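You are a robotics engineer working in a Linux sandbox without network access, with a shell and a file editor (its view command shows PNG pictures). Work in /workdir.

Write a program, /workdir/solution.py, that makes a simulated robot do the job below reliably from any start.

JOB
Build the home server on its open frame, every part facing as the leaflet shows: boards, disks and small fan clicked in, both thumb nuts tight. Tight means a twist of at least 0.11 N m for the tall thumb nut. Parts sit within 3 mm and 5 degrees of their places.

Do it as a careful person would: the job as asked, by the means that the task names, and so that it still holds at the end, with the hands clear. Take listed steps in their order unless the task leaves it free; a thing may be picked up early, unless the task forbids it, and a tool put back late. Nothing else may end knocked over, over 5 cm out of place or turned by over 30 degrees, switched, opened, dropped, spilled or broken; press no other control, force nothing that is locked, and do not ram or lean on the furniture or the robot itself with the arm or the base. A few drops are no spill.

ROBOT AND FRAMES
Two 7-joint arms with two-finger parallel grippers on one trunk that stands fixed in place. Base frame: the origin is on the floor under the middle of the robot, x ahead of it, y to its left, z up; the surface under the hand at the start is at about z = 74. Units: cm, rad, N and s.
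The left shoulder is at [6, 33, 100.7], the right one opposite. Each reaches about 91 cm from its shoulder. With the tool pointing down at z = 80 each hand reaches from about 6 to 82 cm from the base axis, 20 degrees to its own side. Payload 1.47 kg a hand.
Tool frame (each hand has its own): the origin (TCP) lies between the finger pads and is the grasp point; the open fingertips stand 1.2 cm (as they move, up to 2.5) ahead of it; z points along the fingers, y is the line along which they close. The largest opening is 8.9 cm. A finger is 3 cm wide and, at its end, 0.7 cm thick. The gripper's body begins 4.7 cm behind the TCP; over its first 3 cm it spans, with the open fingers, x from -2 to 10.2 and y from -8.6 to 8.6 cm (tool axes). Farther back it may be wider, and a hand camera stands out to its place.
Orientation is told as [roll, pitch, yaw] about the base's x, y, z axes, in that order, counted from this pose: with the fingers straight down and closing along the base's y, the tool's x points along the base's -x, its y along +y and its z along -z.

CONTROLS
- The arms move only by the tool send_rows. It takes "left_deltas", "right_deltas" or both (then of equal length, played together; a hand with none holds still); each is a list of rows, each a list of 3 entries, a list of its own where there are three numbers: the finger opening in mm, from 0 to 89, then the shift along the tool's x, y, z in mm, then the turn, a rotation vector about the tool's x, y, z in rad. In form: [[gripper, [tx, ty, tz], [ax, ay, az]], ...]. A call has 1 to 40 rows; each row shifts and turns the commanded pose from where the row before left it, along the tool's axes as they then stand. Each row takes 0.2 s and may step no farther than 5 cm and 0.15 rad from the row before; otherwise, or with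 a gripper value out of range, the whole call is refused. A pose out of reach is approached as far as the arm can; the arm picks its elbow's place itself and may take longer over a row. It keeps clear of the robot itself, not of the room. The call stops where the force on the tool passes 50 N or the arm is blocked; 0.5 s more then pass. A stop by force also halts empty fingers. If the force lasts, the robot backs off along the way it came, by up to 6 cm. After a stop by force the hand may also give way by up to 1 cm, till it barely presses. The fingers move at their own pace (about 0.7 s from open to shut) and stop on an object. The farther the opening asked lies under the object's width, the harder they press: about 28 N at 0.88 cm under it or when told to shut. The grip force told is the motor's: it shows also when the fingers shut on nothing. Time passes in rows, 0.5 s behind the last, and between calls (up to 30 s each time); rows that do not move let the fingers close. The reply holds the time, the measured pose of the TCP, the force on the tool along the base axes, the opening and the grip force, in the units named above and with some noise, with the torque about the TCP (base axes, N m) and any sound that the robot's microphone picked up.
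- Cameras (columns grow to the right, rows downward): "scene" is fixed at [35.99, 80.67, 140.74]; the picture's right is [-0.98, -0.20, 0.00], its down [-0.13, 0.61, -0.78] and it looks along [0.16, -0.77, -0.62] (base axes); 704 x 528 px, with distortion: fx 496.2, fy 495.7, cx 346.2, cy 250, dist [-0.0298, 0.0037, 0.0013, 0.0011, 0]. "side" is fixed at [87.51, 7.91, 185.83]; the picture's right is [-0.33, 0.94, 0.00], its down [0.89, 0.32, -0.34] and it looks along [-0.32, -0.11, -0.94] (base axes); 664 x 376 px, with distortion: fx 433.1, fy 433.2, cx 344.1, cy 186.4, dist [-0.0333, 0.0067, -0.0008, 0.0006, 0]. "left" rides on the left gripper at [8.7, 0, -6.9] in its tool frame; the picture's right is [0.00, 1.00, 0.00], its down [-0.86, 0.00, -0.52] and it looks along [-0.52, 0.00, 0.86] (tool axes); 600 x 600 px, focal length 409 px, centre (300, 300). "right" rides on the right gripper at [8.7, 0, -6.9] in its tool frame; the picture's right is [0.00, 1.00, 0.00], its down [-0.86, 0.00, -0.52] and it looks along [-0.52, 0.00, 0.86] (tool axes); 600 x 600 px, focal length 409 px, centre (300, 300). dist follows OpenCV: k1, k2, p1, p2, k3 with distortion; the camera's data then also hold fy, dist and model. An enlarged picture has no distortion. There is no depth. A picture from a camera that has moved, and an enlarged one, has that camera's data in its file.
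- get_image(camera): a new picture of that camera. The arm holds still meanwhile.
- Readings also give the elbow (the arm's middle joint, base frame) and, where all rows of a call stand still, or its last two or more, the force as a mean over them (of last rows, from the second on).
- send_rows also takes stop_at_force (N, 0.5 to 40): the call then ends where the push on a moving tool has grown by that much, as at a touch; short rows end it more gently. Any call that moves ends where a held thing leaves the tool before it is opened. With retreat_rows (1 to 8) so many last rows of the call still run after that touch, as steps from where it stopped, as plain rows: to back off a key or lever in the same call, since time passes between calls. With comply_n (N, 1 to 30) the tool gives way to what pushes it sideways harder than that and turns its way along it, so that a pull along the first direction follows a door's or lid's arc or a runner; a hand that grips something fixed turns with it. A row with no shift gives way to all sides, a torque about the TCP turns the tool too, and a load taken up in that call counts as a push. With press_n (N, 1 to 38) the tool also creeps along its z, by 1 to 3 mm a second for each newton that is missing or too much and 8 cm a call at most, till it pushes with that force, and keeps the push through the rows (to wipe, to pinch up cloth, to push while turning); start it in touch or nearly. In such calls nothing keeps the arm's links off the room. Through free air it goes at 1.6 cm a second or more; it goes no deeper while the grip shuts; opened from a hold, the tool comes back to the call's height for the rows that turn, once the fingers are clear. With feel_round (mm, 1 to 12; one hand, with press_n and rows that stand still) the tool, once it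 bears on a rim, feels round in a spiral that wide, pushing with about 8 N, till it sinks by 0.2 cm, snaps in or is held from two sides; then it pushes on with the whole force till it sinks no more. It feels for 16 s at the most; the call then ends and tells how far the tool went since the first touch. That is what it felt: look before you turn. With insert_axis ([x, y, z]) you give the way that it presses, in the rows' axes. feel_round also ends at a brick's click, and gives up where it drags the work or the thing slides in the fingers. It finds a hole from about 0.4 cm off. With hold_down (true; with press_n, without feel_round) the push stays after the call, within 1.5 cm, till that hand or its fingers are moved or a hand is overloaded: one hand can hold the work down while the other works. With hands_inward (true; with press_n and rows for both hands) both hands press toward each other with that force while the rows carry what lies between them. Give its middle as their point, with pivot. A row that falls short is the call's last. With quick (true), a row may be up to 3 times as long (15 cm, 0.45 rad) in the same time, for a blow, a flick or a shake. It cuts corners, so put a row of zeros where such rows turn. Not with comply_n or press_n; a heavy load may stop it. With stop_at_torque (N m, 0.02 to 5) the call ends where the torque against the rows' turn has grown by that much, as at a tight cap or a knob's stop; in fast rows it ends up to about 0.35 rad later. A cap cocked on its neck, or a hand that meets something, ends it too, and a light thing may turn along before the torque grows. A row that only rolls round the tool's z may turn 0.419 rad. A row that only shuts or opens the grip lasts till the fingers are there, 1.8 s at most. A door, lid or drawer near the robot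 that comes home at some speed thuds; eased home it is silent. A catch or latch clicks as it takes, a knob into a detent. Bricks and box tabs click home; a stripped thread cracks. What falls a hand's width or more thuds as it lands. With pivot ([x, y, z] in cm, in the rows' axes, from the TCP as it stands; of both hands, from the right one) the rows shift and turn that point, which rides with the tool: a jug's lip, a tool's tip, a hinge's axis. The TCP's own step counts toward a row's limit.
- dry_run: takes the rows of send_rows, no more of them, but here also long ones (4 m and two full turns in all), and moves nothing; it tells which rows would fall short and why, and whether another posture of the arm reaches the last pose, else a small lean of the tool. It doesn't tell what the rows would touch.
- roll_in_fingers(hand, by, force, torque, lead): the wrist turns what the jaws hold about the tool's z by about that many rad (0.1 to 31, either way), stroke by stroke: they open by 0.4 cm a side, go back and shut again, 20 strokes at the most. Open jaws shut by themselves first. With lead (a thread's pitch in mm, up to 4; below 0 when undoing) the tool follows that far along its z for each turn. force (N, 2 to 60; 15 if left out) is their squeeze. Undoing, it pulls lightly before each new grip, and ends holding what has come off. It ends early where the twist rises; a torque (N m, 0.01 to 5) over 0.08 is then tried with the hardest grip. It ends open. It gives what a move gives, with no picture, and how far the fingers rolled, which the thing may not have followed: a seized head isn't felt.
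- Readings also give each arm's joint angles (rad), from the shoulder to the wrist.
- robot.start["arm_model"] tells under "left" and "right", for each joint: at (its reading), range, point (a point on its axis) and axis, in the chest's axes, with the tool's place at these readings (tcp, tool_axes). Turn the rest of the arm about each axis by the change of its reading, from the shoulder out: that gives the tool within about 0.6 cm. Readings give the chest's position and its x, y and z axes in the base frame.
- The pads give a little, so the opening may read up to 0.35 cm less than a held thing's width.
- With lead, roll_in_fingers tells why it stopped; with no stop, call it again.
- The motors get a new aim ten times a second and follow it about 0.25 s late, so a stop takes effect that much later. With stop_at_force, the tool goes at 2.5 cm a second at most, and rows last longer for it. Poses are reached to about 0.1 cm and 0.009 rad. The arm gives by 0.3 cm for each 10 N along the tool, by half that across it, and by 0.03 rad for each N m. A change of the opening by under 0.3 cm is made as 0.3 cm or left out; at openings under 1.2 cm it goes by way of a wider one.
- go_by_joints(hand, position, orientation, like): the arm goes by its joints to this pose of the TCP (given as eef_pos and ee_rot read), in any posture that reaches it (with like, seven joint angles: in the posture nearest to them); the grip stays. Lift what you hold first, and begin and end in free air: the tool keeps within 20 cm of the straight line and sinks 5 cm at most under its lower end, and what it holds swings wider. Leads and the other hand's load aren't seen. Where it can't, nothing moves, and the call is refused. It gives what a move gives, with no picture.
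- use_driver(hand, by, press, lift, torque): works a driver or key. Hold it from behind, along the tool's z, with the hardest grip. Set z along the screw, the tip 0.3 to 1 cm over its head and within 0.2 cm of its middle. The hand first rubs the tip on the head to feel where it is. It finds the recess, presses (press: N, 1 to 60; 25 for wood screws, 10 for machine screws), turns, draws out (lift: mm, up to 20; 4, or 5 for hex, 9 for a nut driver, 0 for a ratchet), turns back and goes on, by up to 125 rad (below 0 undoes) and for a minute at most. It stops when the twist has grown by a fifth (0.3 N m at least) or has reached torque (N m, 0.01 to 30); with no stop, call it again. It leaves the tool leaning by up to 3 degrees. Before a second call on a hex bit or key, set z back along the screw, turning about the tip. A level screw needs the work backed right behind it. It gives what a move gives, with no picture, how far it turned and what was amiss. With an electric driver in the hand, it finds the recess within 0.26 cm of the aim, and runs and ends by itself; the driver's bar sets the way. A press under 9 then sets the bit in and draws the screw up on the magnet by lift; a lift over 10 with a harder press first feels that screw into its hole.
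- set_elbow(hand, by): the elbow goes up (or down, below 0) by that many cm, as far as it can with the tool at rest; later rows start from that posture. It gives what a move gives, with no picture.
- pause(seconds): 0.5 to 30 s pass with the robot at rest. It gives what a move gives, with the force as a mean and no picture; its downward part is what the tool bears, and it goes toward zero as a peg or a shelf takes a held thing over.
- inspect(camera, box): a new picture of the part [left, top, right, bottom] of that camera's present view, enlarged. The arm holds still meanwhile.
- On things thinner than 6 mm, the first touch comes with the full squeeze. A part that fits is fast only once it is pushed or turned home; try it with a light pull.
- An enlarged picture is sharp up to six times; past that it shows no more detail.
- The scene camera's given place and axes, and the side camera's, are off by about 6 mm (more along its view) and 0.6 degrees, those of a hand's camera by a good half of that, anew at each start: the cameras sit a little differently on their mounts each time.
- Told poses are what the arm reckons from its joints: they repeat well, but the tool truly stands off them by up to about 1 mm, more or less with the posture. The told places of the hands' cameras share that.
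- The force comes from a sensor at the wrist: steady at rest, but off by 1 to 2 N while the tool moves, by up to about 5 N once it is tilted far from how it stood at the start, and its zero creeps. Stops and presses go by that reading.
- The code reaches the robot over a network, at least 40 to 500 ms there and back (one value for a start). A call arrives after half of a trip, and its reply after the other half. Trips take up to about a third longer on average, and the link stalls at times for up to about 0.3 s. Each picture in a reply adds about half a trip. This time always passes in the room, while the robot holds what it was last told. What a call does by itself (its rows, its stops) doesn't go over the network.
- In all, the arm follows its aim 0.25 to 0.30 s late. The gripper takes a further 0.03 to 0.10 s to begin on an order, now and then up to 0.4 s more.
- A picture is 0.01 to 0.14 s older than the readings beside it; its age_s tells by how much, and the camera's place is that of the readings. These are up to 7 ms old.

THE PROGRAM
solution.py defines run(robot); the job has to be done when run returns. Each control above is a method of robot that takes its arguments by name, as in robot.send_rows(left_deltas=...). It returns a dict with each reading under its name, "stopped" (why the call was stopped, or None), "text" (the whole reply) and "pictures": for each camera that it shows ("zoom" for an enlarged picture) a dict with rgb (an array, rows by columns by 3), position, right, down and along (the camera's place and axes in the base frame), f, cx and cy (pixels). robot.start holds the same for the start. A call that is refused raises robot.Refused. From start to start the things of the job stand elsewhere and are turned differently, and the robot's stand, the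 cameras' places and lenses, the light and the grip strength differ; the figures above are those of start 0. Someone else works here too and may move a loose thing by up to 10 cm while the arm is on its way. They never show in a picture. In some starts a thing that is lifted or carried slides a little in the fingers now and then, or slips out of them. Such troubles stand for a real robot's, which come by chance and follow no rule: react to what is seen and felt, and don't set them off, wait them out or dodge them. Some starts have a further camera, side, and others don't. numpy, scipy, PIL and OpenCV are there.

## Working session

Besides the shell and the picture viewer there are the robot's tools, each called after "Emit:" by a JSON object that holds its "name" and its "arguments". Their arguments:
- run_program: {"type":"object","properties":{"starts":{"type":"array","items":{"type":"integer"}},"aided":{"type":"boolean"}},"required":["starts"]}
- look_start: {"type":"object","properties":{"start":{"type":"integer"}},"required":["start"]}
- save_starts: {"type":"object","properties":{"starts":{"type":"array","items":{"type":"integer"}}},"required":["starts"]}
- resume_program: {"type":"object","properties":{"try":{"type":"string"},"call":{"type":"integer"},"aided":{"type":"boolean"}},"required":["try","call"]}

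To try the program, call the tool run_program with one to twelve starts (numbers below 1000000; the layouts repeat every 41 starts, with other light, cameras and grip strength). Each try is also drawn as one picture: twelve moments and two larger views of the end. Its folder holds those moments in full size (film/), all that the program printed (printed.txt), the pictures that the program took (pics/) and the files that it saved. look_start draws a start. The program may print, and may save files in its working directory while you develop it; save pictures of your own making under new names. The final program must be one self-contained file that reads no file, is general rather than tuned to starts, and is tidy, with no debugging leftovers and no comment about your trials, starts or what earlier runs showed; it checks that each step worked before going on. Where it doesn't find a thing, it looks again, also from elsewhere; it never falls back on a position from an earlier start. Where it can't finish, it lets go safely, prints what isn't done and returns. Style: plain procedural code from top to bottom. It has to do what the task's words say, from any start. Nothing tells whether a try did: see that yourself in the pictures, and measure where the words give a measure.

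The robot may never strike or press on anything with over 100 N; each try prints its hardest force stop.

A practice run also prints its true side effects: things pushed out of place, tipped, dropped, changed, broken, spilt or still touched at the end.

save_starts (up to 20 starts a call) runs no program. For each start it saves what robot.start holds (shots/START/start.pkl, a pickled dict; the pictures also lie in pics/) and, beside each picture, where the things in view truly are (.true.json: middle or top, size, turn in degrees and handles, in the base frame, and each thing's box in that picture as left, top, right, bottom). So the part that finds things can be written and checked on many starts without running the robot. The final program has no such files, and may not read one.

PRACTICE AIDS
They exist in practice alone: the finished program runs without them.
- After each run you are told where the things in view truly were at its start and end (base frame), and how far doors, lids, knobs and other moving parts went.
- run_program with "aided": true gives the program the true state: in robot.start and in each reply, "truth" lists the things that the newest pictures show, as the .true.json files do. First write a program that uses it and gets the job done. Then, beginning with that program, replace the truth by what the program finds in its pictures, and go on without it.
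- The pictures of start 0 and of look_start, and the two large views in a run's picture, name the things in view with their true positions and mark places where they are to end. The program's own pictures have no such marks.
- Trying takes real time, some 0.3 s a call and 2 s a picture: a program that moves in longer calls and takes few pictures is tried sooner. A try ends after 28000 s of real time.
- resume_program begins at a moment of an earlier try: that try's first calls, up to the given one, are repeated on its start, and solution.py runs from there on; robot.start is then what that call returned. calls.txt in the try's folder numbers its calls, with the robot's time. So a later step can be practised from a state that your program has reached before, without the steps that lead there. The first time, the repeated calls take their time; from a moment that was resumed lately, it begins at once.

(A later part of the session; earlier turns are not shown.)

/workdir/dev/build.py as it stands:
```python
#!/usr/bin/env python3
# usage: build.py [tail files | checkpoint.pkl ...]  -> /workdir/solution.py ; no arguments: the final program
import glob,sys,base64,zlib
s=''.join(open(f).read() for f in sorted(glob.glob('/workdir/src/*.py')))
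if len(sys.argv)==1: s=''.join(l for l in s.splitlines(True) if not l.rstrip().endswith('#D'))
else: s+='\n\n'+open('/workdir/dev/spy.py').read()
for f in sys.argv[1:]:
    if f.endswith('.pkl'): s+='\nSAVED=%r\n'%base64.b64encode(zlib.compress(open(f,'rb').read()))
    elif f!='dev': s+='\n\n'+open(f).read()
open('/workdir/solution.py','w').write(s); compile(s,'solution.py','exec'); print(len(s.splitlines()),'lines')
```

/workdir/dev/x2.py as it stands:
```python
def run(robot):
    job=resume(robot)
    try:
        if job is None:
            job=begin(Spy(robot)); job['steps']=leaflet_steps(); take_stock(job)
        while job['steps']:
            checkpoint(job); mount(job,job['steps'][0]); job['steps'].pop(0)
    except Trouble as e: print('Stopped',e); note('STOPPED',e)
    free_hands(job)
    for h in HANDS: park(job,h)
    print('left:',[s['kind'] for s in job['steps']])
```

```bash
cd /workdir && python3 dev/build.py dev/x2.py && timeout 560 python3 dev/f1.py 24 2>&1 | tail -20
```

```text
2168 lines
    return take_in(job, job['robot'].go_by_joints(hand=hand, position=list(goal[:3, 3]), orientation=list(angles),
                        ~~~~~~~~~~~~~~~~~~~~~~~~~^^^^^^^^^^^^^^^^^^^^^^^^^^^^^^^^^^^^^^^^^^^^^^^^^^^^^^^^^^^^^^^^^
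                                                  like=list(like)))
                                                  ^^^^^^^^^^^^^^^^
  File "solution.py", line 2138, in call
    try: rep=getattr(s.r,name)(**k)
             ~~~~~~~~~~~~~~~~~^^^^^
  File "/workdir/dev/fake.py", line 20, in go_by_joints
    s._set(hand,pose(position,Rotation.from_euler('xyz',orientation).as_matrix()@TOOL_DOWN),np.array(like)); s.r['time']+=2; return dict(s.r,text='',stopped=None)
    ~~~~~~^^^^^^^^^^^^^^^^^^^^^^^^^^^^^^^^^^^^^^^^^^^^^^^^^^^^^^^^^^^^^^^^^^^^^^^^^^^^^^^^^^^^^^^^^^^^^^^^^
  File "/workdir/dev/fake.py", line 10, in _set
    q,ok=postures(s.m[h],[T],q)
         ~~~~~~~~^^^^^^^^^^^^^^
  File "/workdir/src/40_kinematics.py", line 68, in postures
    return joints, (np.linalg.norm(error, axis=1) < 0.1) & (joints[:, 5] > -0.1) & (wall_gaps(model, points) > 0)
                                                                                    ~~~~~~~~~^^^^^^^^^^^^^^^
  File "/workdir/src/40_kinematics.py", line 36, in wall_gaps
    right, left = model['walls']
                  ~~~~~^^^^^^^^^
KeyError: 'walls'
```

```bash
cd /workdir && sed -n 1,14p dev/fake.py | cut -c1-200 && sed -i "s/q,ok=postures(s.m\[h\],\[T\],q)/q,ok=postures(dict(s.m[h],walls=(-999,999)),[T],q)/" dev/fake.py && grep -n "postures(s.m" dev/fake.py | cut -c1-150; timeout 560 python3 dev/f1.py 24 2>&1 | tail -8;  cat /tmp/w7.txt | tail -n +25
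```

```text
# kinematic stand-in for the robot, to catch slips in the code before a real try
from lib import *
class Fake:
    class Refused(Exception): pass
    def __init__(s,n):
        s.start=start_of(n); s.start['truth']=truth(n); s.r=dict(s.start); s.m={h:arm_model(s.start,h) for h in HANDS}; s.n=0
        s.cam={h:inverse(s.tool(h))@camera_pose(s.start['pictures'][h]) for h in HANDS}
    def tool(s,h): return pose(s.r[h+'_eef_pos'],Rotation.from_euler('xyz',s.r[h+'_ee_rot']).as_matrix()@TOOL_DOWN)
    def _set(s,h,T,q):
        q,ok=postures(s.m[h],[T],q)
        if not ok[0]: print('FAKE unreachable',h,T[:3,3],q)
        s.r[h+'_eef_pos']=list(T[:3,3]); s.r[h+'_ee_rot']=list(Rotation.from_matrix(T[:3,:3]@TOOL_DOWN).as_euler('xyz')); s.r[h+'_joint angles']=list(q[0])
    def send_rows(s,**k):
        for h in HANDS:
450 578 SEATED large fan 1.0 99 (0.00 0.00 0.00 | 0.0 0.0 -0.0)
left: []
start6 463 nut ok 
start6 637 card ok 
start6 785 disk ok 
start6 1068 large fan ok 
```

Emit:
{"name": "run_program", "arguments": {"starts": [65,52,67,49,61,42,43,47,50,55,56,46]}}

```text
start 65: the program ran to its end; ended at 1455 s after 699 calls; force stops 0; side effects: none; picture: runs/020_start65/film.png
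truly, at the start (base frame, cm): open computer frame middle [51.8, -2.0, 75.7], turned -89.0 degrees; processor middle [34.3, 11.7, 75.3], turned -93.0 degrees; copper cooler middle [36.1, 28.5, 75.8], turned -58.0 degrees; large case fan middle [52.3, -30.9, 78.0], turned -111.0 degrees; large case fan middle [63.0, -29.3, 78.0], turned -58.0 degrees; power supply middle [76.8, -10.8, 78.1], turned -159.0 degrees; motherboard middle [53.5, 25.0, 77.1], turned -90.0 degrees; small orange fan middle [34.3, 43.2, 74.7], turned 89.0 degrees; tall thumb nut middle [65.4, 21.8, 74.8], turned -83.0 degrees; tall thumb nut middle [34.8, 2.2, 74.8], turned 48.0 degrees; red memory stick middle [38.9, -32.4, 76.3], turned -86.0 degrees; blue disk middle [39.9, -44.9, 78.1], turned -86.0 degrees; red memory stick middle [39.2, -36.5, 76.3], turned -86.0 degrees; blue disk middle [40.2, -49.1, 78.1], turned -86.0 degrees; network card middle [26.4, -37.3, 74.7], turned -96.0 degrees; slotted parts holder middle [39.6, -40.7, 75.2], turned -86.0 degrees
truly, at the end (base frame, cm): open computer frame middle [51.8, -2.0, 75.7], turned -88.0 degrees; processor middle [51.7, 3.8, 76.5], turned -88.0 degrees; copper cooler middle [51.6, 3.9, 78.6], turned -89.0 degrees; large case fan middle [60.9, 8.3, 78.8], turned 92.0 degrees; large case fan middle [61.1, -1.7, 78.8], turned 92.0 degrees; power supply middle [49.7, -15.8, 78.9], turned -89.0 degrees; motherboard middle [49.5, 3.0, 77.3], turned -88.0 degrees; small orange fan middle [51.6, 3.9, 80.7], turned 91.0 degrees; tall thumb nut middle [56.0, 4.0, 79.6], turned -5.0 degrees; tall thumb nut middle [47.4, 3.7, 79.6], turned -96.0 degrees; red memory stick middle [50.8, -1.7, 77.6], turned -88.0 degrees; blue disk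 middle [49.5, -8.0, 78.3], turned -88.0 degrees; red memory stick middle [50.9, -4.1, 77.6], turned -88.0 degrees; blue disk middle [49.5, -10.8, 78.3], turned 92.0 degrees; network card middle [42.8, 4.4, 79.2], turned -88.0 degrees; slotted parts holder middle [39.6, -40.7, 75.2], turned -86.0 degrees
Mishap: the memory slipped out of the fingers.
Mishap: the large fan slipped out of the fingers.
left: []

start 52: the program ran to its end; ended at 1162 s after 538 calls; force stops 0; side effects: none; picture: runs/020_start52/film.png
truly, at the start (base frame, cm): open computer frame middle [53.0, 12.2, 75.7], turned -93.0 degrees; processor middle [34.3, 39.4, 75.3], turned -91.0 degrees; copper cooler middle [39.6, 46.3, 75.8], turned -83.0 degrees; large case fan middle [52.5, -17.3, 78.0], turned -114.0 degrees; large case fan middle [63.6, -22.9, 78.0], turned -106.0 degrees; power supply middle [77.2, -9.0, 78.1], turned -86.0 degrees; motherboard middle [38.8, 63.9, 75.7], turned 67.0 degrees; small orange fan middle [32.9, 28.2, 74.7], turned 168.0 degrees; tall thumb nut middle [34.9, 16.2, 74.8], turned 146.0 degrees; tall thumb nut middle [46.1, 33.0, 74.8], turned 79.0 degrees; red memory stick middle [35.6, -10.2, 76.3], turned -82.0 degrees; blue disk middle [37.3, -22.7, 78.1], turned -82.0 degrees; red memory stick middle [36.2, -14.4, 76.3], turned -82.0 degrees; blue disk middle [37.9, -26.8, 78.1], turned -82.0 degrees; network card middle [34.8, 2.5, 74.7], turned -62.0 degrees; slotted parts holder middle [36.7, -18.5, 75.2], turned -82.0 degrees
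truly, at the end (base frame, cm): open computer frame middle [53.0, 12.2, 75.7], turned -93.0 degrees; processor middle [53.3, 17.9, 76.5], turned -93.0 degrees; copper cooler middle [53.2, 17.9, 78.6], turned -93.0 degrees; large case fan middle [62.3, 11.6, 78.8], turned 87.0 degrees; large case fan middle [62.8, 21.6, 78.8], turned -94.0 degrees; power supply middle [49.6, -1.4, 78.9], turned -94.0 degrees; motherboard middle [51.1, 17.3, 77.3], turned -93.0 degrees; small orange fan middle [53.2, 17.9, 80.7], turned 177.0 degrees; tall thumb nut middle [49.0, 18.2, 79.6], turned -99.0 degrees; tall thumb nut middle [57.6, 17.7, 79.6], turned -102.0 degrees; red memory stick middle [52.0, 12.5, 77.6], turned -93.0 degrees; blue disk middle [50.1, 6.3, 78.3], turned 87.0 degrees; red memory stick middle [51.9, 10.1, 77.6], turned 87.0 degrees; blue disk middle [50.0, 3.5, 78.3], turned 87.0 degrees; network card middle [44.6, 19.3, 79.2], turned -93.0 degrees; black foam pad middle [34.3, 39.4, 74.5], turned -91.0 degrees
left: []

start 67: the program ran to its end; ended at 1521 s after 602 calls; force stops 0; side effects: none; picture: runs/020_start67/film.png
truly, at the start (base frame, cm): open computer frame middle [60.5, 7.4, 75.7], turned -86.0 degrees; processor middle [45.8, 36.6, 75.3], turned -76.0 degrees; copper cooler middle [42.0, 23.4, 75.8], turned 7.0 degrees; large case fan middle [62.4, -27.4, 78.0], turned -72.0 degrees; large case fan middle [76.7, -24.1, 78.0], turned -103.0 degrees; power supply middle [84.1, -16.2, 78.1], turned 9.0 degrees; motherboard middle [67.8, 47.2, 77.1], turned 75.0 degrees; small orange fan middle [52.5, 50.9, 74.7], turned 176.0 degrees; tall thumb nut middle [61.6, 31.3, 74.8], turned -28.0 degrees;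 tall thumb nut middle [53.0, 42.4, 74.8], turned -18.0 degrees; red memory stick middle [48.3, -13.3, 76.3], turned -90.0 degrees; blue disk middle [48.2, -25.9, 78.1], turned -90.0 degrees; red memory stick middle [48.3, -17.5, 76.3], turned -90.0 degrees; blue disk middle [48.2, -30.1, 78.1], turned -90.0 degrees; network card middle [56.2, -40.1, 74.7], turned 5.0 degrees; slotted parts holder middle [48.2, -21.7, 75.2], turned -90.0 degrees
truly, at the end (base frame, cm): open computer frame middle [60.5, 7.4, 75.7], turned -86.0 degrees; processor middle [60.2, 13.2, 76.5], turned -86.0 degrees; copper cooler middle [60.1, 13.2, 78.6], turned 94.0 degrees; large case fan middle [69.8, 8.0, 78.8], turned -86.0 degrees; large case fan middle [69.2, 18.0, 78.8], turned -86.0 degrees; power supply middle [58.9, -6.5, 78.9], turned -86.0 degrees; motherboard middle [58.0, 12.3, 77.3], turned -86.0 degrees; small orange fan middle [60.1, 13.2, 80.7], turned -176.0 degrees; tall thumb nut middle [55.8, 12.9, 79.6], turned -97.0 degrees; tall thumb nut middle [64.4, 13.5, 79.6], turned -97.0 degrees; red memory stick middle [59.5, 7.7, 77.6], turned 94.0 degrees; blue disk middle [58.4, 1.3, 78.3], turned -86.0 degrees; red memory stick middle [59.6, 5.3, 77.6], turned 94.0 degrees; blue disk middle [58.6, -1.5, 78.3], turned 94.0 degrees; network card middle [51.3, 13.4, 79.2], turned -86.0 degrees; black foam pad middle [45.8, 36.7, 74.5], turned -76.0 degrees
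Mishap: the memory slipped out of the fingers.
left: []

start 49: the program ran to its end; ended at 1496 s after 585 calls; force stops 0; side effects: none; picture: runs/020_start49/film.png
truly, at the start (base frame, cm): open computer frame middle [60.1, 17.5, 75.7], turned 96.0 degrees; processor middle [37.9, 36.6, 75.3], turned -72.0 degrees; copper cooler middle [36.2, 46.3, 75.8], turned -125.0 degrees; large case fan middle [61.9, -8.8, 78.0], turned -105.0 degrees; large case fan middle [73.2, -13.1, 78.0], turned -69.0 degrees; power supply middle [42.3, 12.5, 78.1], turned 178.0 degrees; motherboard middle [59.1, 51.6, 77.1], turned 120.0 degrees; small orange fan middle [40.4, 28.9, 74.7], turned -42.0 degrees; tall thumb nut middle [37.4, -4.5, 74.8], turned 26.0 degrees; tall thumb nut middle [40.0, 58.2, 74.8], turned -58.0 degrees; red memory stick middle [45.0, -12.0, 76.3], turned -101.0 degrees; blue disk middle [42.6, -24.4, 78.1], turned -101.0 degrees; red memory stick middle [44.2, -16.2, 76.3], turned -101.0 degrees; blue disk middle [41.8, -28.5, 78.1], turned -101.0 degrees; network card middle [51.0, -25.3, 75.2], turned -114.0 degrees; pink foam pad middle [54.9, 44.9, 74.7], turned -114.0 degrees
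truly, at the end (base frame, cm): open computer frame middle [60.1, 17.5, 75.7], turned 96.0 degrees; processor middle [60.7, 11.8, 76.5], turned 96.0 degrees; copper cooler middle [60.7, 11.8, 78.6], turned -84.0 degrees; large case fan middle [50.9, 16.6, 78.8], turned -84.0 degrees; large case fan middle [51.9, 6.6, 78.8], turned 96.0 degrees; power supply middle [61.1, 31.5, 78.9], turned 96.0 degrees; motherboard middle [62.8, 12.8, 77.3], turned 96.0 degrees; small orange fan middle [60.7, 11.8, 80.7], turned 6.0 degrees; tall thumb nut middle [56.4, 11.3, 79.6], turned -118.0 degrees; tall thumb nut middle [65.0, 12.2, 79.6], turned 85.0 degrees; red memory stick middle [61.1, 17.3, 77.6], turned -84.0 degrees; blue disk middle [61.9, 23.8, 78.3], turned 96.0 degrees; red memory stick middle [60.8, 19.7, 77.6], turned -84.0 degrees; blue disk middle [61.6, 26.5, 78.3], turned 96.0 degrees; network card middle [69.5, 12.0, 79.2], turned 96.0 degrees; black foam pad middle [37.9, 36.6, 74.5], turned -72.0 degrees
left: []

start 61: the program ran to its end; ended at 1586 s after 735 calls; force stops 0; side effects: none; picture: runs/020_start61/film.png
truly, at the start (base frame, cm): open computer frame middle [61.0, -0.6, 75.7], turned 94.0 degrees; processor middle [48.2, 20.9, 75.3], turned -75.0 degrees; copper cooler middle [39.2, 2.2, 75.8], turned -151.0 degrees; large case fan middle [59.1, -37.5, 78.0], turned -102.0 degrees; large case fan middle [71.9, -25.4, 78.0], turned -106.0 degrees; power supply middle [65.3, -46.9, 78.1], turned -80.0 degrees; motherboard middle [57.8, 46.0, 76.4], turned -110.0 degrees; small orange fan middle [49.2, 29.7, 74.7], turned -177.0 degrees; tall thumb nut middle [41.6, 13.4, 74.8], turned 166.0 degrees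; tall thumb nut middle [40.1, -10.6, 74.8], turned 34.0 degrees; red memory stick middle [42.4, -25.3, 76.3], turned -97.0 degrees; blue disk middle [41.0, -37.8, 78.1], turned -97.0 degrees; red memory stick middle [41.9, -29.5, 76.3], turned -97.0 degrees; blue disk middle [40.5, -42.0, 78.1], turned -97.0 degrees; network card middle [41.4, -33.7, 77.9], turned -7.0 degrees; slotted parts holder middle [41.4, -33.6, 75.2], turned -97.0 degrees
truly, at the end (base frame, cm): open computer frame middle [60.9, -0.6, 75.7], turned 93.0 degrees; processor middle [61.3, -6.4, 76.5], turned 94.0 degrees; copper cooler middle [61.3, -6.5, 78.6], turned -86.0 degrees; large case fan middle [52.2, -11.1, 78.8], turned -87.0 degrees; large case fan middle [51.6, -1.2, 78.8], turned -87.0 degrees; power supply middle [62.6, 13.3, 78.9], turned 93.0 degrees; motherboard middle [63.4, -5.5, 77.3], turned 94.0 degrees; small orange fan middle [61.3, -6.5, 80.7], turned 93.0 degrees; tall thumb nut middle [65.6, -6.2, 79.6], turned 84.0 degrees; tall thumb nut middle [57.0, -6.7, 79.6], turned -23.0 degrees; red memory stick middle [61.8, 1.5, 77.6], turned 94.0 degrees; blue disk middle [62.9, 8.3, 78.3], turned 93.0 degrees; red memory stick middle [61.9, -0.9, 77.6], turned -87.0 degrees; blue disk middle [63.1, 5.5, 78.3], turned 93.0 degrees; network card middle [70.1, -6.7, 79.2], turned 94.0 degrees; slotted parts holder middle [41.4, -33.5, 75.2], turned -96.0 degrees
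Mishap: the memory slipped out of the fingers.
Mishap: the nut slipped out of the fingers.
left: []

start 42: the program ran to its end; ended at 1934 s after 827 calls; force stops 0; side effects: none; picture: runs/020_start42/film.png
truly, at the start (base frame, cm): open computer frame middle [58.2, 9.2, 75.7], turned -92.0 degrees; processor middle [52.2, 34.0, 75.3], turned -97.0 degrees; copper cooler middle [52.0, 56.1, 75.8], turned 90.0 degrees; large case fan middle [60.2, -23.3, 78.0], turned -78.0 degrees; large case fan middle [73.5, -23.8, 78.0], turned -115.0 degrees; power supply middle [68.2, -13.3, 78.1], turned -95.0 degrees; motherboard middle [65.9, 39.8, 77.1], turned -80.0 degrees; small orange fan middle [41.9, 54.7, 74.7], turned -66.0 degrees; tall thumb nut middle [40.4, -7.0, 74.8], turned -150.0 degrees; tall thumb nut middle [42.4, 45.7, 74.8], turned -152.0 degrees; red memory stick middle [46.4, -15.1, 76.3], turned -83.0 degrees; blue disk middle [47.8, -27.5, 78.1], turned -83.0 degrees; red memory stick middle [46.9, -19.2, 76.3], turned -83.0 degrees; blue disk middle [48.3, -31.7, 78.1], turned -83.0 degrees; network card middle [71.1, -39.3, 74.7], turned 137.0 degrees; slotted parts holder middle [47.3, -23.4, 75.2], turned -83.0 degrees
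truly, at the end (base frame, cm): open computer frame middle [58.2, 9.2, 75.7], turned -92.0 degrees; processor middle [58.3, 15.0, 76.5], turned -92.0 degrees; copper cooler middle [58.4, 15.0, 78.6], turned -92.0 degrees; large case fan middle [67.8, 19.0, 78.8], turned 88.0 degrees; large case fan middle [67.5, 9.0, 78.8], turned -91.0 degrees; power supply middle [55.3, -4.5, 78.9], turned -92.0 degrees; motherboard middle [56.1, 14.3, 77.3], turned -92.0 degrees; small orange fan middle [58.4, 15.0, 80.7], turned -92.0 degrees; tall thumb nut middle [54.0, 15.2, 79.6], turned -31.0 degrees; tall thumb nut middle [62.6, 14.9, 79.6], turned -102.0 degrees; red memory stick middle [57.2, 9.6, 77.6], turned -92.0 degrees; blue disk middle [55.4, 0.5, 78.3], turned 88.0 degrees; red memory stick middle [57.1, 7.2, 77.6], turned -92.0 degrees; blue disk middle [55.5, 3.3, 78.3], turned -91.0 degrees; network card middle [49.6, 16.1, 79.2], turned -91.0 degrees
Mishap: the nut slipped out of the fingers.
Mishap: the large fan slipped out of the fingers.
Mishap: the large fan slipped out of the fingers.
left: []

start 43: the program ran to its end; ended at 1548 s after 660 calls; force stops 0; side effects: none; picture: runs/020_start43/film.png
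truly, at the start (base frame, cm): open computer frame middle [66.5, -5.0, 75.7], turned -90.0 degrees; processor middle [47.1, 14.1, 75.3], turned -86.0 degrees; copper cooler middle [48.6, 27.4, 75.8], turned -98.0 degrees; large case fan middle [70.3, -39.6, 78.0], turned -96.0 degrees; large case fan middle [80.8, -41.4, 78.0], turned -99.0 degrees; power supply middle [76.8, -31.2, 78.1], turned -90.0 degrees; motherboard middle [61.7, 42.5, 75.7], turned 100.0 degrees; small orange fan middle [46.3, 42.0, 74.7], turned 17.0 degrees; tall thumb nut middle [52.5, 19.6, 74.8], turned 148.0 degrees; tall thumb nut middle [48.2, -7.2, 74.8], turned -23.0 degrees; red memory stick middle [55.0, -25.7, 76.3], turned -84.0 degrees; blue disk middle [56.2, -38.2, 78.1], turned -84.0 degrees; red memory stick middle [55.4, -29.9, 76.3], turned -84.0 degrees; blue disk middle [56.7, -42.4, 78.1], turned -84.0 degrees; network card middle [72.0, -54.5, 74.7], turned 107.0 degrees; pink foam pad middle [68.5, 25.0, 74.7], turned -90.0 degrees
truly, at the end (base frame, cm): open computer frame middle [64.3, -4.5, 75.7], turned -91.0 degrees; processor middle [64.4, 1.3, 76.5], turned -91.0 degrees; copper cooler middle [64.4, 1.2, 78.6], turned 89.0 degrees; large case fan middle [73.6, -4.7, 78.8], turned 89.0 degrees; large case fan middle [73.8, 5.4, 78.8], turned -91.0 degrees; power supply middle [61.6, -18.3, 78.9], turned -91.0 degrees; motherboard middle [62.2, 0.5, 77.3], turned -91.0 degrees; small orange fan middle [64.4, 1.2, 80.7], turned -91.0 degrees; tall thumb nut middle [68.7, 1.2, 79.6], turned -104.0 degrees; tall thumb nut middle [60.1, 1.4, 79.6], turned -101.0 degrees; red memory stick middle [63.3, -6.6, 77.6], turned -91.0 degrees; blue disk middle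 [61.7, -10.5, 78.3], turned -91.0 degrees; red memory stick middle [63.3, -4.2, 77.6], turned 89.0 degrees; blue disk middle [61.7, -13.3, 78.3], turned -91.0 degrees; network card middle [55.6, 2.2, 79.2], turned -91.0 degrees
Mishap: the cooler is not where it was.
left: []

start 47: the program ran to its end; ended at 1214 s after 571 calls; force stops 0; side effects: none; picture: runs/020_start47/film.png
truly, at the start (base frame, cm): open computer frame middle [58.8, 11.0, 75.7], turned -89.0 degrees; processor middle [40.7, 26.3, 75.3], turned -124.0 degrees; copper cooler middle [42.6, 43.9, 75.8], turned -90.0 degrees; large case fan middle [55.4, -23.2, 78.0], turned -73.0 degrees; large case fan middle [76.9, -16.8, 78.0], turned -86.0 degrees; power supply middle [59.0, -12.0, 78.1], turned -100.0 degrees; motherboard middle [61.1, 54.0, 76.7], turned 125.0 degrees; small orange fan middle [41.2, 55.3, 74.7], turned -151.0 degrees; tall thumb nut middle [34.3, 36.6, 74.8], turned -179.0 degrees; tall thumb nut middle [44.1, 36.8, 74.8], turned -113.0 degrees; red memory stick middle [40.9, -11.9, 76.3], turned -88.0 degrees; blue disk middle [41.4, -24.5, 78.1], turned -88.0 degrees; red memory stick middle [41.1, -16.1, 76.3], turned -88.0 degrees; blue disk middle [41.6, -28.7, 78.1], turned -88.0 degrees; network card middle [39.0, -38.1, 74.7], turned 173.0 degrees; pink foam pad middle [59.4, 43.7, 74.7], turned -80.0 degrees
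truly, at the end (base frame, cm): open computer frame middle [58.8, 11.0, 75.7], turned -89.0 degrees; processor middle [58.8, 16.8, 76.5], turned -89.0 degrees; copper cooler middle [58.7, 16.8, 78.6], turned -90.0 degrees; large case fan middle [68.2, 11.1, 78.8], turned -89.0 degrees; large case fan middle [68.0, 21.1, 78.8], turned 91.0 degrees; power supply middle [56.5, -2.8, 78.9], turned -89.0 degrees; motherboard middle [56.6, 16.0, 77.3], turned -89.0 degrees; small orange fan middle [58.7, 16.8, 80.7], turned -179.0 degrees; tall thumb nut middle [54.5, 16.8, 79.6], turned -100.0 degrees; tall thumb nut middle [63.1, 16.9, 79.6], turned -100.0 degrees; red memory stick middle [57.8, 11.3, 77.6], turned 91.0 degrees; blue disk middle [56.4, 5.0, 78.3], turned 91.0 degrees; red memory stick middle [57.9, 8.9, 77.6], turned 91.0 degrees; blue disk middle [56.5, 2.2, 78.3], turned 91.0 degrees; network card middle [49.9, 17.5, 79.2], turned -89.0 degrees; black foam pad middle [40.7, 26.3, 74.5], turned -124.0 degrees
left: []

start 50: the program ran to its end; ended at 1394 s after 620 calls; force stops 0; side effects: pc nut1 on the floor; picture: runs/020_start50/film.png
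truly, at the start (base frame, cm): open computer frame middle [61.5, 5.0, 75.7], turned -90.0 degrees; processor middle [43.3, 31.6, 75.3], turned -113.0 degrees; copper cooler middle [41.2, 13.2, 75.8], turned -1.0 degrees; large case fan middle [61.0, -29.6, 78.0], turned -86.0 degrees; large case fan middle [80.1, -16.8, 78.0], turned -71.0 degrees; power supply middle [67.7, -21.3, 78.1], turned -90.0 degrees; motherboard middle [60.4, 43.0, 77.1], turned 89.0 degrees; small orange fan middle [44.9, 46.6, 74.7], turned -170.0 degrees; tall thumb nut middle [41.7, 3.1, 74.8], turned -29.0 degrees; tall thumb nut middle [64.1, 27.7, 74.8], turned 51.0 degrees; red memory stick middle [48.2, -15.6, 76.3], turned -91.0 degrees; blue disk middle [47.9, -28.2, 78.1], turned -91.0 degrees; red memory stick middle [48.1, -19.8, 76.3], turned -91.0 degrees; blue disk middle [47.8, -32.4, 78.1], turned -91.0 degrees; network card middle [71.9, -30.7, 74.7], turned 40.0 degrees; slotted parts holder middle [48.0, -24.0, 75.2], turned -91.0 degrees
truly, at the end (base frame, cm): open computer frame middle [61.5, 5.0, 75.7], turned -90.0 degrees; processor middle [61.5, 10.8, 76.5], turned -90.0 degrees; copper cooler middle [61.5, 10.8, 78.6], turned -90.0 degrees; large case fan middle [61.0, -29.6, 78.0], turned -86.0 degrees; large case fan middle [80.1, -16.8, 78.0], turned -71.0 degrees; power supply middle [67.7, -21.3, 78.1], turned -90.0 degrees; motherboard middle [59.3, 10.0, 77.3], turned -90.0 degrees; small orange fan middle [44.9, 46.6, 74.7], turned -170.0 degrees; tall thumb nut middle [41.7, 3.1, 74.8], turned -29.0 degrees; tall thumb nut middle [60.6, 35.1, 0.8], turned 113.0 degrees; red memory stick middle [60.5, 5.3, 77.6], turned 90.0 degrees; blue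 disk middle [47.9, -28.3, 78.1], turned -91.0 degrees; red memory stick middle [60.5, 2.9, 77.6], turned 90.0 degrees; blue disk middle [47.8, -32.5, 78.1], turned -91.0 degrees; network card middle [71.9, -30.7, 74.7], turned 40.0 degrees; black foam pad middle [43.3, 31.6, 74.5], turned -114.0 degrees
Mishap: the nut slipped out of the fingers.
Mishap: there was no way to take hold of the nut.
Mishap: there was no way to take hold of the nut.
Mishap: there was no way to take hold of the nut.
Mishap: there was no way to take hold of the nut.
Mishap: the nut is not to be seen.
Mishap: there was no way to take hold of the nut.
Mishap: there was no way to take hold of the nut.
Stopped the nut could not be fitted
left: ['nut', 'nut', 'small fan', 'card', 'disk', 'disk', 'power supply', 'large fan', 'large fan']

start 55: the program ran to its end; ended at 1283 s after 579 calls; force stops 0; side effects: none; picture: runs/020_start55/film.png
truly, at the start (base frame, cm): open computer frame middle [68.2, 9.6, 75.7], turned -98.0 degrees; processor middle [47.9, 31.4, 75.3], turned -53.0 degrees; copper cooler middle [54.3, 44.2, 75.8], turned -5.0 degrees; large case fan middle [66.3, -23.2, 78.0], turned -87.0 degrees; large case fan middle [77.0, -26.1, 78.0], turned -66.0 degrees; power supply middle [75.0, -13.7, 78.1], turned 79.0 degrees; motherboard middle [71.6, 51.9, 76.7], turned 121.0 degrees; small orange fan middle [54.0, 59.1, 74.7], turned 16.0 degrees; tall thumb nut middle [50.6, -6.6, 74.8], turned 113.0 degrees; tall thumb nut middle [45.9, 15.0, 74.8], turned -130.0 degrees; red memory stick middle [52.7, -15.6, 76.3], turned -96.0 degrees; blue disk middle [51.3, -28.1, 78.1], turned -96.0 degrees; red memory stick middle [52.2, -19.8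, 76.3], turned -96.0 degrees; blue disk middle [50.9, -32.3, 78.1], turned -96.0 degrees; network card middle [68.9, -37.1, 74.7], turned -103.0 degrees; slotted parts holder middle [51.8, -23.9, 75.2], turned -96.0 degrees
truly, at the end (base frame, cm): open computer frame middle [68.2, 9.6, 75.7], turned -98.0 degrees; processor middle [69.1, 15.4, 76.5], turned -98.0 degrees; copper cooler middle [69.1, 15.4, 78.6], turned 82.0 degrees; large case fan middle [78.8, 18.2, 78.8], turned -98.0 degrees; large case fan middle [77.5, 8.4, 78.8], turned 82.0 degrees; power supply middle [63.9, -3.7, 78.9], turned -98.0 degrees; motherboard middle [66.7, 14.9, 77.3], turned -98.0 degrees; small orange fan middle [69.1, 15.4, 80.7], turned -98.0 degrees; tall thumb nut middle [64.8, 16.0, 79.6], turned -112.0 degrees; tall thumb nut middle [73.3, 14.8, 79.6], turned -170.0 degrees; red memory stick middle [67.3, 10.1, 77.6], turned -98.0 degrees; blue disk middle [64.9, 4.0, 78.3], turned -98.0 degrees; red memory stick middle [67.0, 7.7, 77.6], turned -98.0 degrees; blue disk middle [64.6, 1.3, 78.3], turned -98.0 degrees; network card middle [60.4, 17.3, 79.2], turned -98.0 degrees
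left: []

start 56: the program ran to its end; ended at 1369 s after 616 calls; force stops 0; side effects: none; picture: runs/020_start56/film.png
truly, at the start (base frame, cm): open computer frame middle [56.2, 10.7, 75.7], turned -85.0 degrees; processor middle [39.4, 33.1, 75.3], turned -122.0 degrees; copper cooler middle [44.2, 43.2, 75.8], turned -101.0 degrees; large case fan middle [57.3, -19.0, 78.0], turned -68.0 degrees; large case fan middle [71.6, -22.5, 78.0], turned -98.0 degrees; power supply middle [84.2, -13.9, 78.1], turned -125.0 degrees; motherboard middle [51.8, 59.5, 76.6], turned -1.0 degrees; small orange fan middle [44.7, 52.1, 74.7], turned -111.0 degrees; tall thumb nut middle [34.5, 23.9, 74.8], turned 112.0 degrees; tall thumb nut middle [38.6, 2.4, 74.8], turned -106.0 degrees; red memory stick middle [45.1, -18.8, 76.3], turned -93.0 degrees; blue disk middle [44.5, -31.3, 78.1], turned -93.0 degrees; red memory stick middle [44.9, -23.0, 76.3], turned -93.0 degrees; blue disk middle [44.3, -35.5, 78.1], turned -93.0 degrees; network card middle [69.8, -38.5, 74.7], turned 21.0 degrees; slotted parts holder middle [44.7, -27.1, 75.2], turned -93.0 degrees
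truly, at the end (base frame, cm): open computer frame middle [56.2, 10.7, 75.7], turned -85.0 degrees; processor middle [55.8, 16.5, 76.5], turned -85.0 degrees; copper cooler middle [55.8, 16.5, 78.6], turned -85.0 degrees; large case fan middle [65.5, 11.5, 78.8], turned 95.0 degrees; large case fan middle [64.7, 21.5, 78.8], turned -85.0 degrees; power supply middle [54.9, -3.3, 78.9], turned -85.0 degrees; motherboard middle [53.6, 15.5, 77.3], turned -85.0 degrees; small orange fan middle [55.8, 16.5, 80.7], turned -86.0 degrees; tall thumb nut middle [60.0, 16.8, 79.6], turned -95.0 degrees; tall thumb nut middle [51.4, 16.1, 79.6], turned -95.0 degrees; red memory stick middle [55.2, 10.9, 77.6], turned -85.0 degrees; blue disk middle [54.2, 4.5, 78.3], turned -85.0 degrees; red memory stick middle [55.4, 8.5, 77.6], turned 95.0 degrees; blue disk middle [54.5, 1.7, 78.3], turned -85.0 degrees; network card middle [46.9, 16.5, 79.2], turned -85.0 degrees; black foam pad middle [39.4, 33.1, 74.5], turned -122.0 degrees
Mishap: the cooler is not where it was.
left: []

start 46: the program ran to its end; ended at 1264 s after 517 calls; force stops 0; side effects: none; picture: runs/020_start46/film.png
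truly, at the start (base frame, cm): open computer frame middle [50.8, 4.0, 75.7], turned -90.0 degrees; processor middle [32.6, 17.9, 75.3], turned -113.0 degrees; copper cooler middle [36.4, 36.4, 75.8], turned -94.0 degrees; large case fan middle [50.0, -26.0, 78.0], turned -72.0 degrees; large case fan middle [67.2, -25.5, 78.0], turned -117.0 degrees; power supply middle [72.0, -7.9, 78.1], turned 163.0 degrees; motherboard middle [55.8, 42.7, 77.1], turned 133.0 degrees; small orange fan middle [39.3, 51.4, 74.7], turned 7.0 degrees; tall thumb nut middle [36.6, 1.9, 74.8], turned 179.0 degrees; tall thumb nut middle [33.5, 9.3, 74.8], turned -175.0 degrees; red memory stick middle [35.7, -17.1, 76.3], turned -88.0 degrees; blue disk middle [36.2, -29.6, 78.1], turned -88.0 degrees; red memory stick middle [35.8, -21.3, 76.3], turned -88.0 degrees; blue disk middle [36.4, -33.8, 78.1], turned -88.0 degrees; network card middle [56.2, -40.0, 74.7], turned 70.0 degrees; slotted parts holder middle [36.0, -25.4, 75.2], turned -88.0 degrees
truly, at the end (base frame, cm): open computer frame middle [50.8, 4.0, 75.7], turned -90.0 degrees; processor middle [50.8, 9.7, 76.5], turned -90.0 degrees; copper cooler middle [50.9, 9.8, 78.6], turned -90.0 degrees; large case fan middle [60.1, 3.9, 78.8], turned 90.0 degrees; large case fan middle [60.2, 14.0, 78.8], turned -90.0 degrees; power supply middle [48.3, -9.8, 78.9], turned -90.0 degrees; motherboard middle [48.6, 9.0, 77.3], turned -90.0 degrees; small orange fan middle [50.9, 9.8, 80.7], turned 0.0 degrees; tall thumb nut middle [55.1, 9.8, 79.6], turned -100.0 degrees; tall thumb nut middle [46.5, 9.8, 79.6], turned -102.0 degrees; red memory stick middle [49.8, 1.9, 77.6], turned 90.0 degrees; blue disk middle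 [48.3, -2.0, 78.3], turned -90.0 degrees; red memory stick middle [49.8, 4.3, 77.6], turned 90.0 degrees; blue disk middle [48.3, -4.8, 78.3], turned -90.0 degrees; network card middle [42.0, 10.6, 79.2], turned -90.0 degrees; slotted parts holder middle [36.0, -25.4, 75.2], turned -88.0 degrees
left: []
```

```bash
cd /workdir/runs && awk '/plan nut/{f=1} f' 020_start50/log.txt | grep -v -E "found (frame|holder|disk|power|large|small|card)" | head -40 | cut -c1-230; grep -h "left the tool" 020_start*/calls.log 019_start*/calls.log | cut -c1-175; tail -n +29 /tmp/w7.txt | grep -v " ok"; wc -l /tmp/w7.txt
```

```text
234 465 plan nut 8.2 ('left', array([ 0., -1.,  0.]), array([0.  , 1.88, 3.5 ]), 1.6, array([49.88, 29.55, 74.82]), array([0., 1., 0.]))
237 473 see nut 0.95 108 1 [64.17 27.63 74.82] yaw 50.7 tilt 89.9 moved (-0.02 -0.06 -0.00 | -0.1 -0.1 0.0)
240 481 grip nut 1.64 1.66
241 481 in hand nut 37 (-0.06 0.01 -0.00 | -0.0 0.0 -0.1) 1.66
241 481    two 0.95 1.0 33 (0.00 -0.00 0.16 | -0.0 2.8 0.0)
244 487 in hand nut 37 (-0.00 -0.00 0.00 | 0.0 0.0 -0.0) 1.66
244 487    two 0.92 0.89 35 (0.01 -0.00 -0.00 | 0.0 0.1 -0.0)
246 492 down nut (0.07 0.04 0.01 | -0.1 -0.1 0.2) [-0.3  0.7 -0.1]
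248 496 plan nut 8.2 ('left', array([ 0.  , -0.87, -0.5 ]), array([0.  , 2.34, 3.82]), 1.6, array([51.7, 28.5, 74. ]), array([0., 0., 1.]))
252 502 see nut 0.99 86 1 [51.9  28.47 74.82] yaw 60.2 tilt 89.7 moved (0.12 -0.07 -0.01 | -0.1 -0.2 0.1)
255 510 grip nut 1.64 1.69
256 510 in hand nut 13 (-0.05 0.02 0.01 | -0.0 0.2 -0.0) 1.69
256 510    two 1.0 1.0 12 (0.06 -0.01 -0.01 | -0.0 0.9 -0.0)
261 520 TROUBLE nut the nut slipped out of the fingers
313 613 found nut 0.68 [41.7   3.08 74.82] yaw -29.5 tilt 90.0 False
313 613    round 0.23 [ 62.38 -23.39  82.4 ] yaw 59.9 tilt 87.8
313 613    round 0.24 [ 62.35 -23.35  82.44] yaw -85.2 tilt 78.8
313 613    level 0.33 askew 0.24 [0.36 0.36 0.32 0.32 0.32 0.32 0.36 0.36]
313 613 found nut 0.36 [62.81  0.92 75.62] yaw -3.8 tilt 90.0 False
313 613 plan nut inf
313 613 TROUBLE nut there was no way to take hold of the nut
365 742 found nut 0.72 [41.74  3.08 74.82] yaw -29.3 tilt 90.0 False
365 742    round 0.31 [63.95  1.54 76.61] yaw -154.8 tilt 138.3
365 742    round 0.3 [64.29  1.58 76.19] yaw -158.2 tilt 132.2
365 742    level 0.39 askew 0.30 [0.   0.   0.31 0.31 0.31 0.31 0.   0.  ]
365 742 found nut 0.31 [63.92  1.3  75.62] yaw 60.7 tilt 90.0 False
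365 742 plan nut inf
365 742 TROUBLE nut there was no way to take hold of the nut
418 875 found nut 0.73 [41.77  3.06 74.82] yaw -30.2 tilt 90.0 False
418 875    round 0.29 [64.62  1.55 76.89] yaw -57.2 tilt 95.2
418 875    round 0.28 [63.58  1.79 76.46] yaw -29.1 tilt 89.6
418 875    level 0.30 askew 0.11 [0.   0.   0.32 0.32 0.32 0.32 0.   0.  ]
418 875 found nut 0.32 [63.82  1.56 75.62] yaw 38.7 tilt 90.0 False
418 875 plan nut inf
418 875 TROUBLE nut there was no way to take hold of the nut
466 990 found nut 0.73 [41.74  3.08 74.82] yaw -29.8 tilt 90.0 False
466 990    round 0.28 [64.8   0.86 75.74] yaw 140.5 tilt 66.6
466 990    round 0.22 [64.56  1.46 77.04] yaw 26.8 tilt 71.6
466 990    level 0.39 askew 0.23 [0.   0.   0.32 0.32 0.32 0.32 0.   0.  ]
466 990 found nut 0.32 [63.86  1.32 75.62] yaw 61.2 tilt 90.0 False
254 501.0 go_by_joints right {'position': [54.04, 15.19, 89.97], 'orientation': [-0.0, -0.0, 3.11]} [59.2, 7.3, 90.39] [1.9, -1.6, 1.1] [0.2, 0.24, -0.01] 0.0 stopped (right h
654 1554.1 send_rows left {'left_deltas': 11} [60.21, -22.8, 89.24] [0.0, -0.2, -0.9] [-0.04, -0.02, 0.0] 0.94 stopped in row 11 (left hand): the held thing left the tool; the
712 1681.7 send_rows right {'right_deltas': 11} [58.77, -24.45, 80.46] [-0.4, 0.2, 0.7] [-0.04, -0.02, 0.03] 6.48 stopped in row 9 (right hand): the held thing left the tool; 
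261 519.9 go_by_joints left {'position': [51.72, 30.8, 88.39], 'orientation': [-0.0, 1.04, 1.57]} [46.23, 27.78, 90.2] [-0.9, 2.6, -1.2] [-0.3, -0.04, 0.18] 0.0 stopped (left 
144 288.9 go_by_joints right {'position': [61.99, -0.88, 89.78], 'orientation': [0.0, -0.26, 0.06]} [47.01, -26.11, 89.9] [-0.4, 1.0, 0.0] [-0.04, -0.02, 0.0] 0.0 stopped (rig
440 952.6 send_rows right {'right_deltas': 21} [41.19, -10.94, 87.58] [0.0, 0.1, 0.5] [-0.04, -0.01, -0.04] 0.0 stopped in row 6 (right hand): the held thing left the tool; th
120 223.4 send_rows right {'right_deltas': 11} [38.96, -32.36, 83.09] [0.4, -0.1, 0.1] [0.03, 0.04, -0.02] 0.0 stopped in row 9 (right hand): the held thing left the tool; the
581 1246.3 go_by_joints right {'position': [60.67, 8.46, 92.39], 'orientation': [-0.01, 0.0, 1.6]} [62.17, 0.09, 93.22] [-1.9, 3.5, -1.7] [-0.23, -0.14, 0.03] 1.0 stopped (rig
188 404.5 send_rows right {'right_deltas': 8} [59.71, 5.36, 83.17] [-0.1, 0.2, 0.4] [-0.03, -0.01, -0.01] 0.0 stopped in row 3 (right hand): the held thing left the tool; the 
266 619.0 go_by_joints left {'position': [43.42, 19.25, 90.86], 'orientation': [0.52, -0.15, 2.21]} [43.39, 19.17, 90.87] [0.6, -0.3, 0.3] [0.06, 0.05, -0.07] 0.0 stopped (lef
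439 1101.5 go_by_joints left {'position': [32.89, 12.21, 88.1], 'orientation': [0.01, 1.05, -1.03]} [33.3, 11.72, 88.3] [0.4, -0.4, -0.3] [0.08, 0.05, 0.0] 4.1 stopped (left h
83 192.8 send_rows left {'left_deltas': 11} [34.11, 15.51, 80.68] [0.3, 0.0, 0.3] [0.0, 0.04, 0.0] 2.42 stopped in row 8 (left hand): the held thing left the tool; the command
278 601.9 send_rows left {'left_deltas': 11} [51.72, 16.68, 86.38] [-0.7, 0.8, 1.5] [-0.11, -0.09, -0.01] 0.0 stopped in row 11 (left hand): the held thing left the tool; the 
start9 475 nut BAD True (np.float64(9.674559977492118), [57.0, 8.4, 78.0], 32) [63.106  1.283 75.62 ] yaw -116.1 tilt 90.0
32 /tmp/w7.txt
```

```bash
cd /workdir && cp -r src /tmp/src_020 && ls src dev runs 2>/dev/null | head -150 && wc -l src/*
```

```text
dev:
aid.py
base.py
build.py
c1.py
cov.py
e1.py
e2.py
e3.py
ed.py
f1.py
fake.py
lib.py
load.py
mm.py
mont.py
p1.py
p2.py
p3.py
p4.py
p5.py
p6.py
p7.py
p8.py
r1.py
refine.py
s1.py
spy.py
t1.py
t10.py
t11.py
t2.py
t20.py
t3.py
t4.py
t5.py
t6.py
t7.py
t8.py
t9.py
tab.py
tri.py
w1.py
w2.py
w3.py
w4.py
w5.py
w6.py
w7.py
x1.py
x2.py
x3.py

runs:
002_start1
004_start0
005_start0
006_start0
007_start0
008_start1
009_start1
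009_start2
009_start20
010_start1
010_start2
010_start9
011_start0
011_start10
011_start13
011_start22
011_start24
011_start8
012_start1
012_start20
012_start26
013_start1
013_start26
013_start7
014_start0
014_start10
014_start13
014_start16
014_start2
014_start20
014_start26
014_start3
014_start4
014_start5
014_start7
014_start8
015_start5
016_start5
017_start10
017_start12
017_start13
017_start16
017_start18
017_start20
017_start23
017_start3
017_start4
017_start5
017_start7
017_start8
018_start0
018_start1
018_start11
018_start14
018_start15
018_start17
018_start19
018_start2
018_start21
018_start22
018_start6
018_start9
019_start0
019_start11
019_start17
019_start19
019_start21
019_start22
019_start24
019_start25
019_start27
019_start28
019_start29
019_start4
020_start42
020_start43
020_start46
020_start47
020_start49
020_start50
020_start52
020_start55
020_start56
020_start61
020_start65
020_start67

src:
10_geometry.py
20_models.py
30_fit.py
35_search.py
40_kinematics.py
45_clearance.py
50_motion.py
55_looking.py
    71 src/10_geometry.py
   214 src/20_models.py
   155 src/30_fit.py
   193 src/35_search.py
    74 src/40_kinematics.py
    33 src/45_clearance.py
   202 src/50_motion.py
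    85 src/55_looking.py
   136 src/60_grips.py
   175 src/65_planning.py
    40 src/70_seats.py
   203 src/80_survey.py
   162 src/85_handling.py
   238 src/87_fitting.py
   125 src/90_run.py
  2106 total
```

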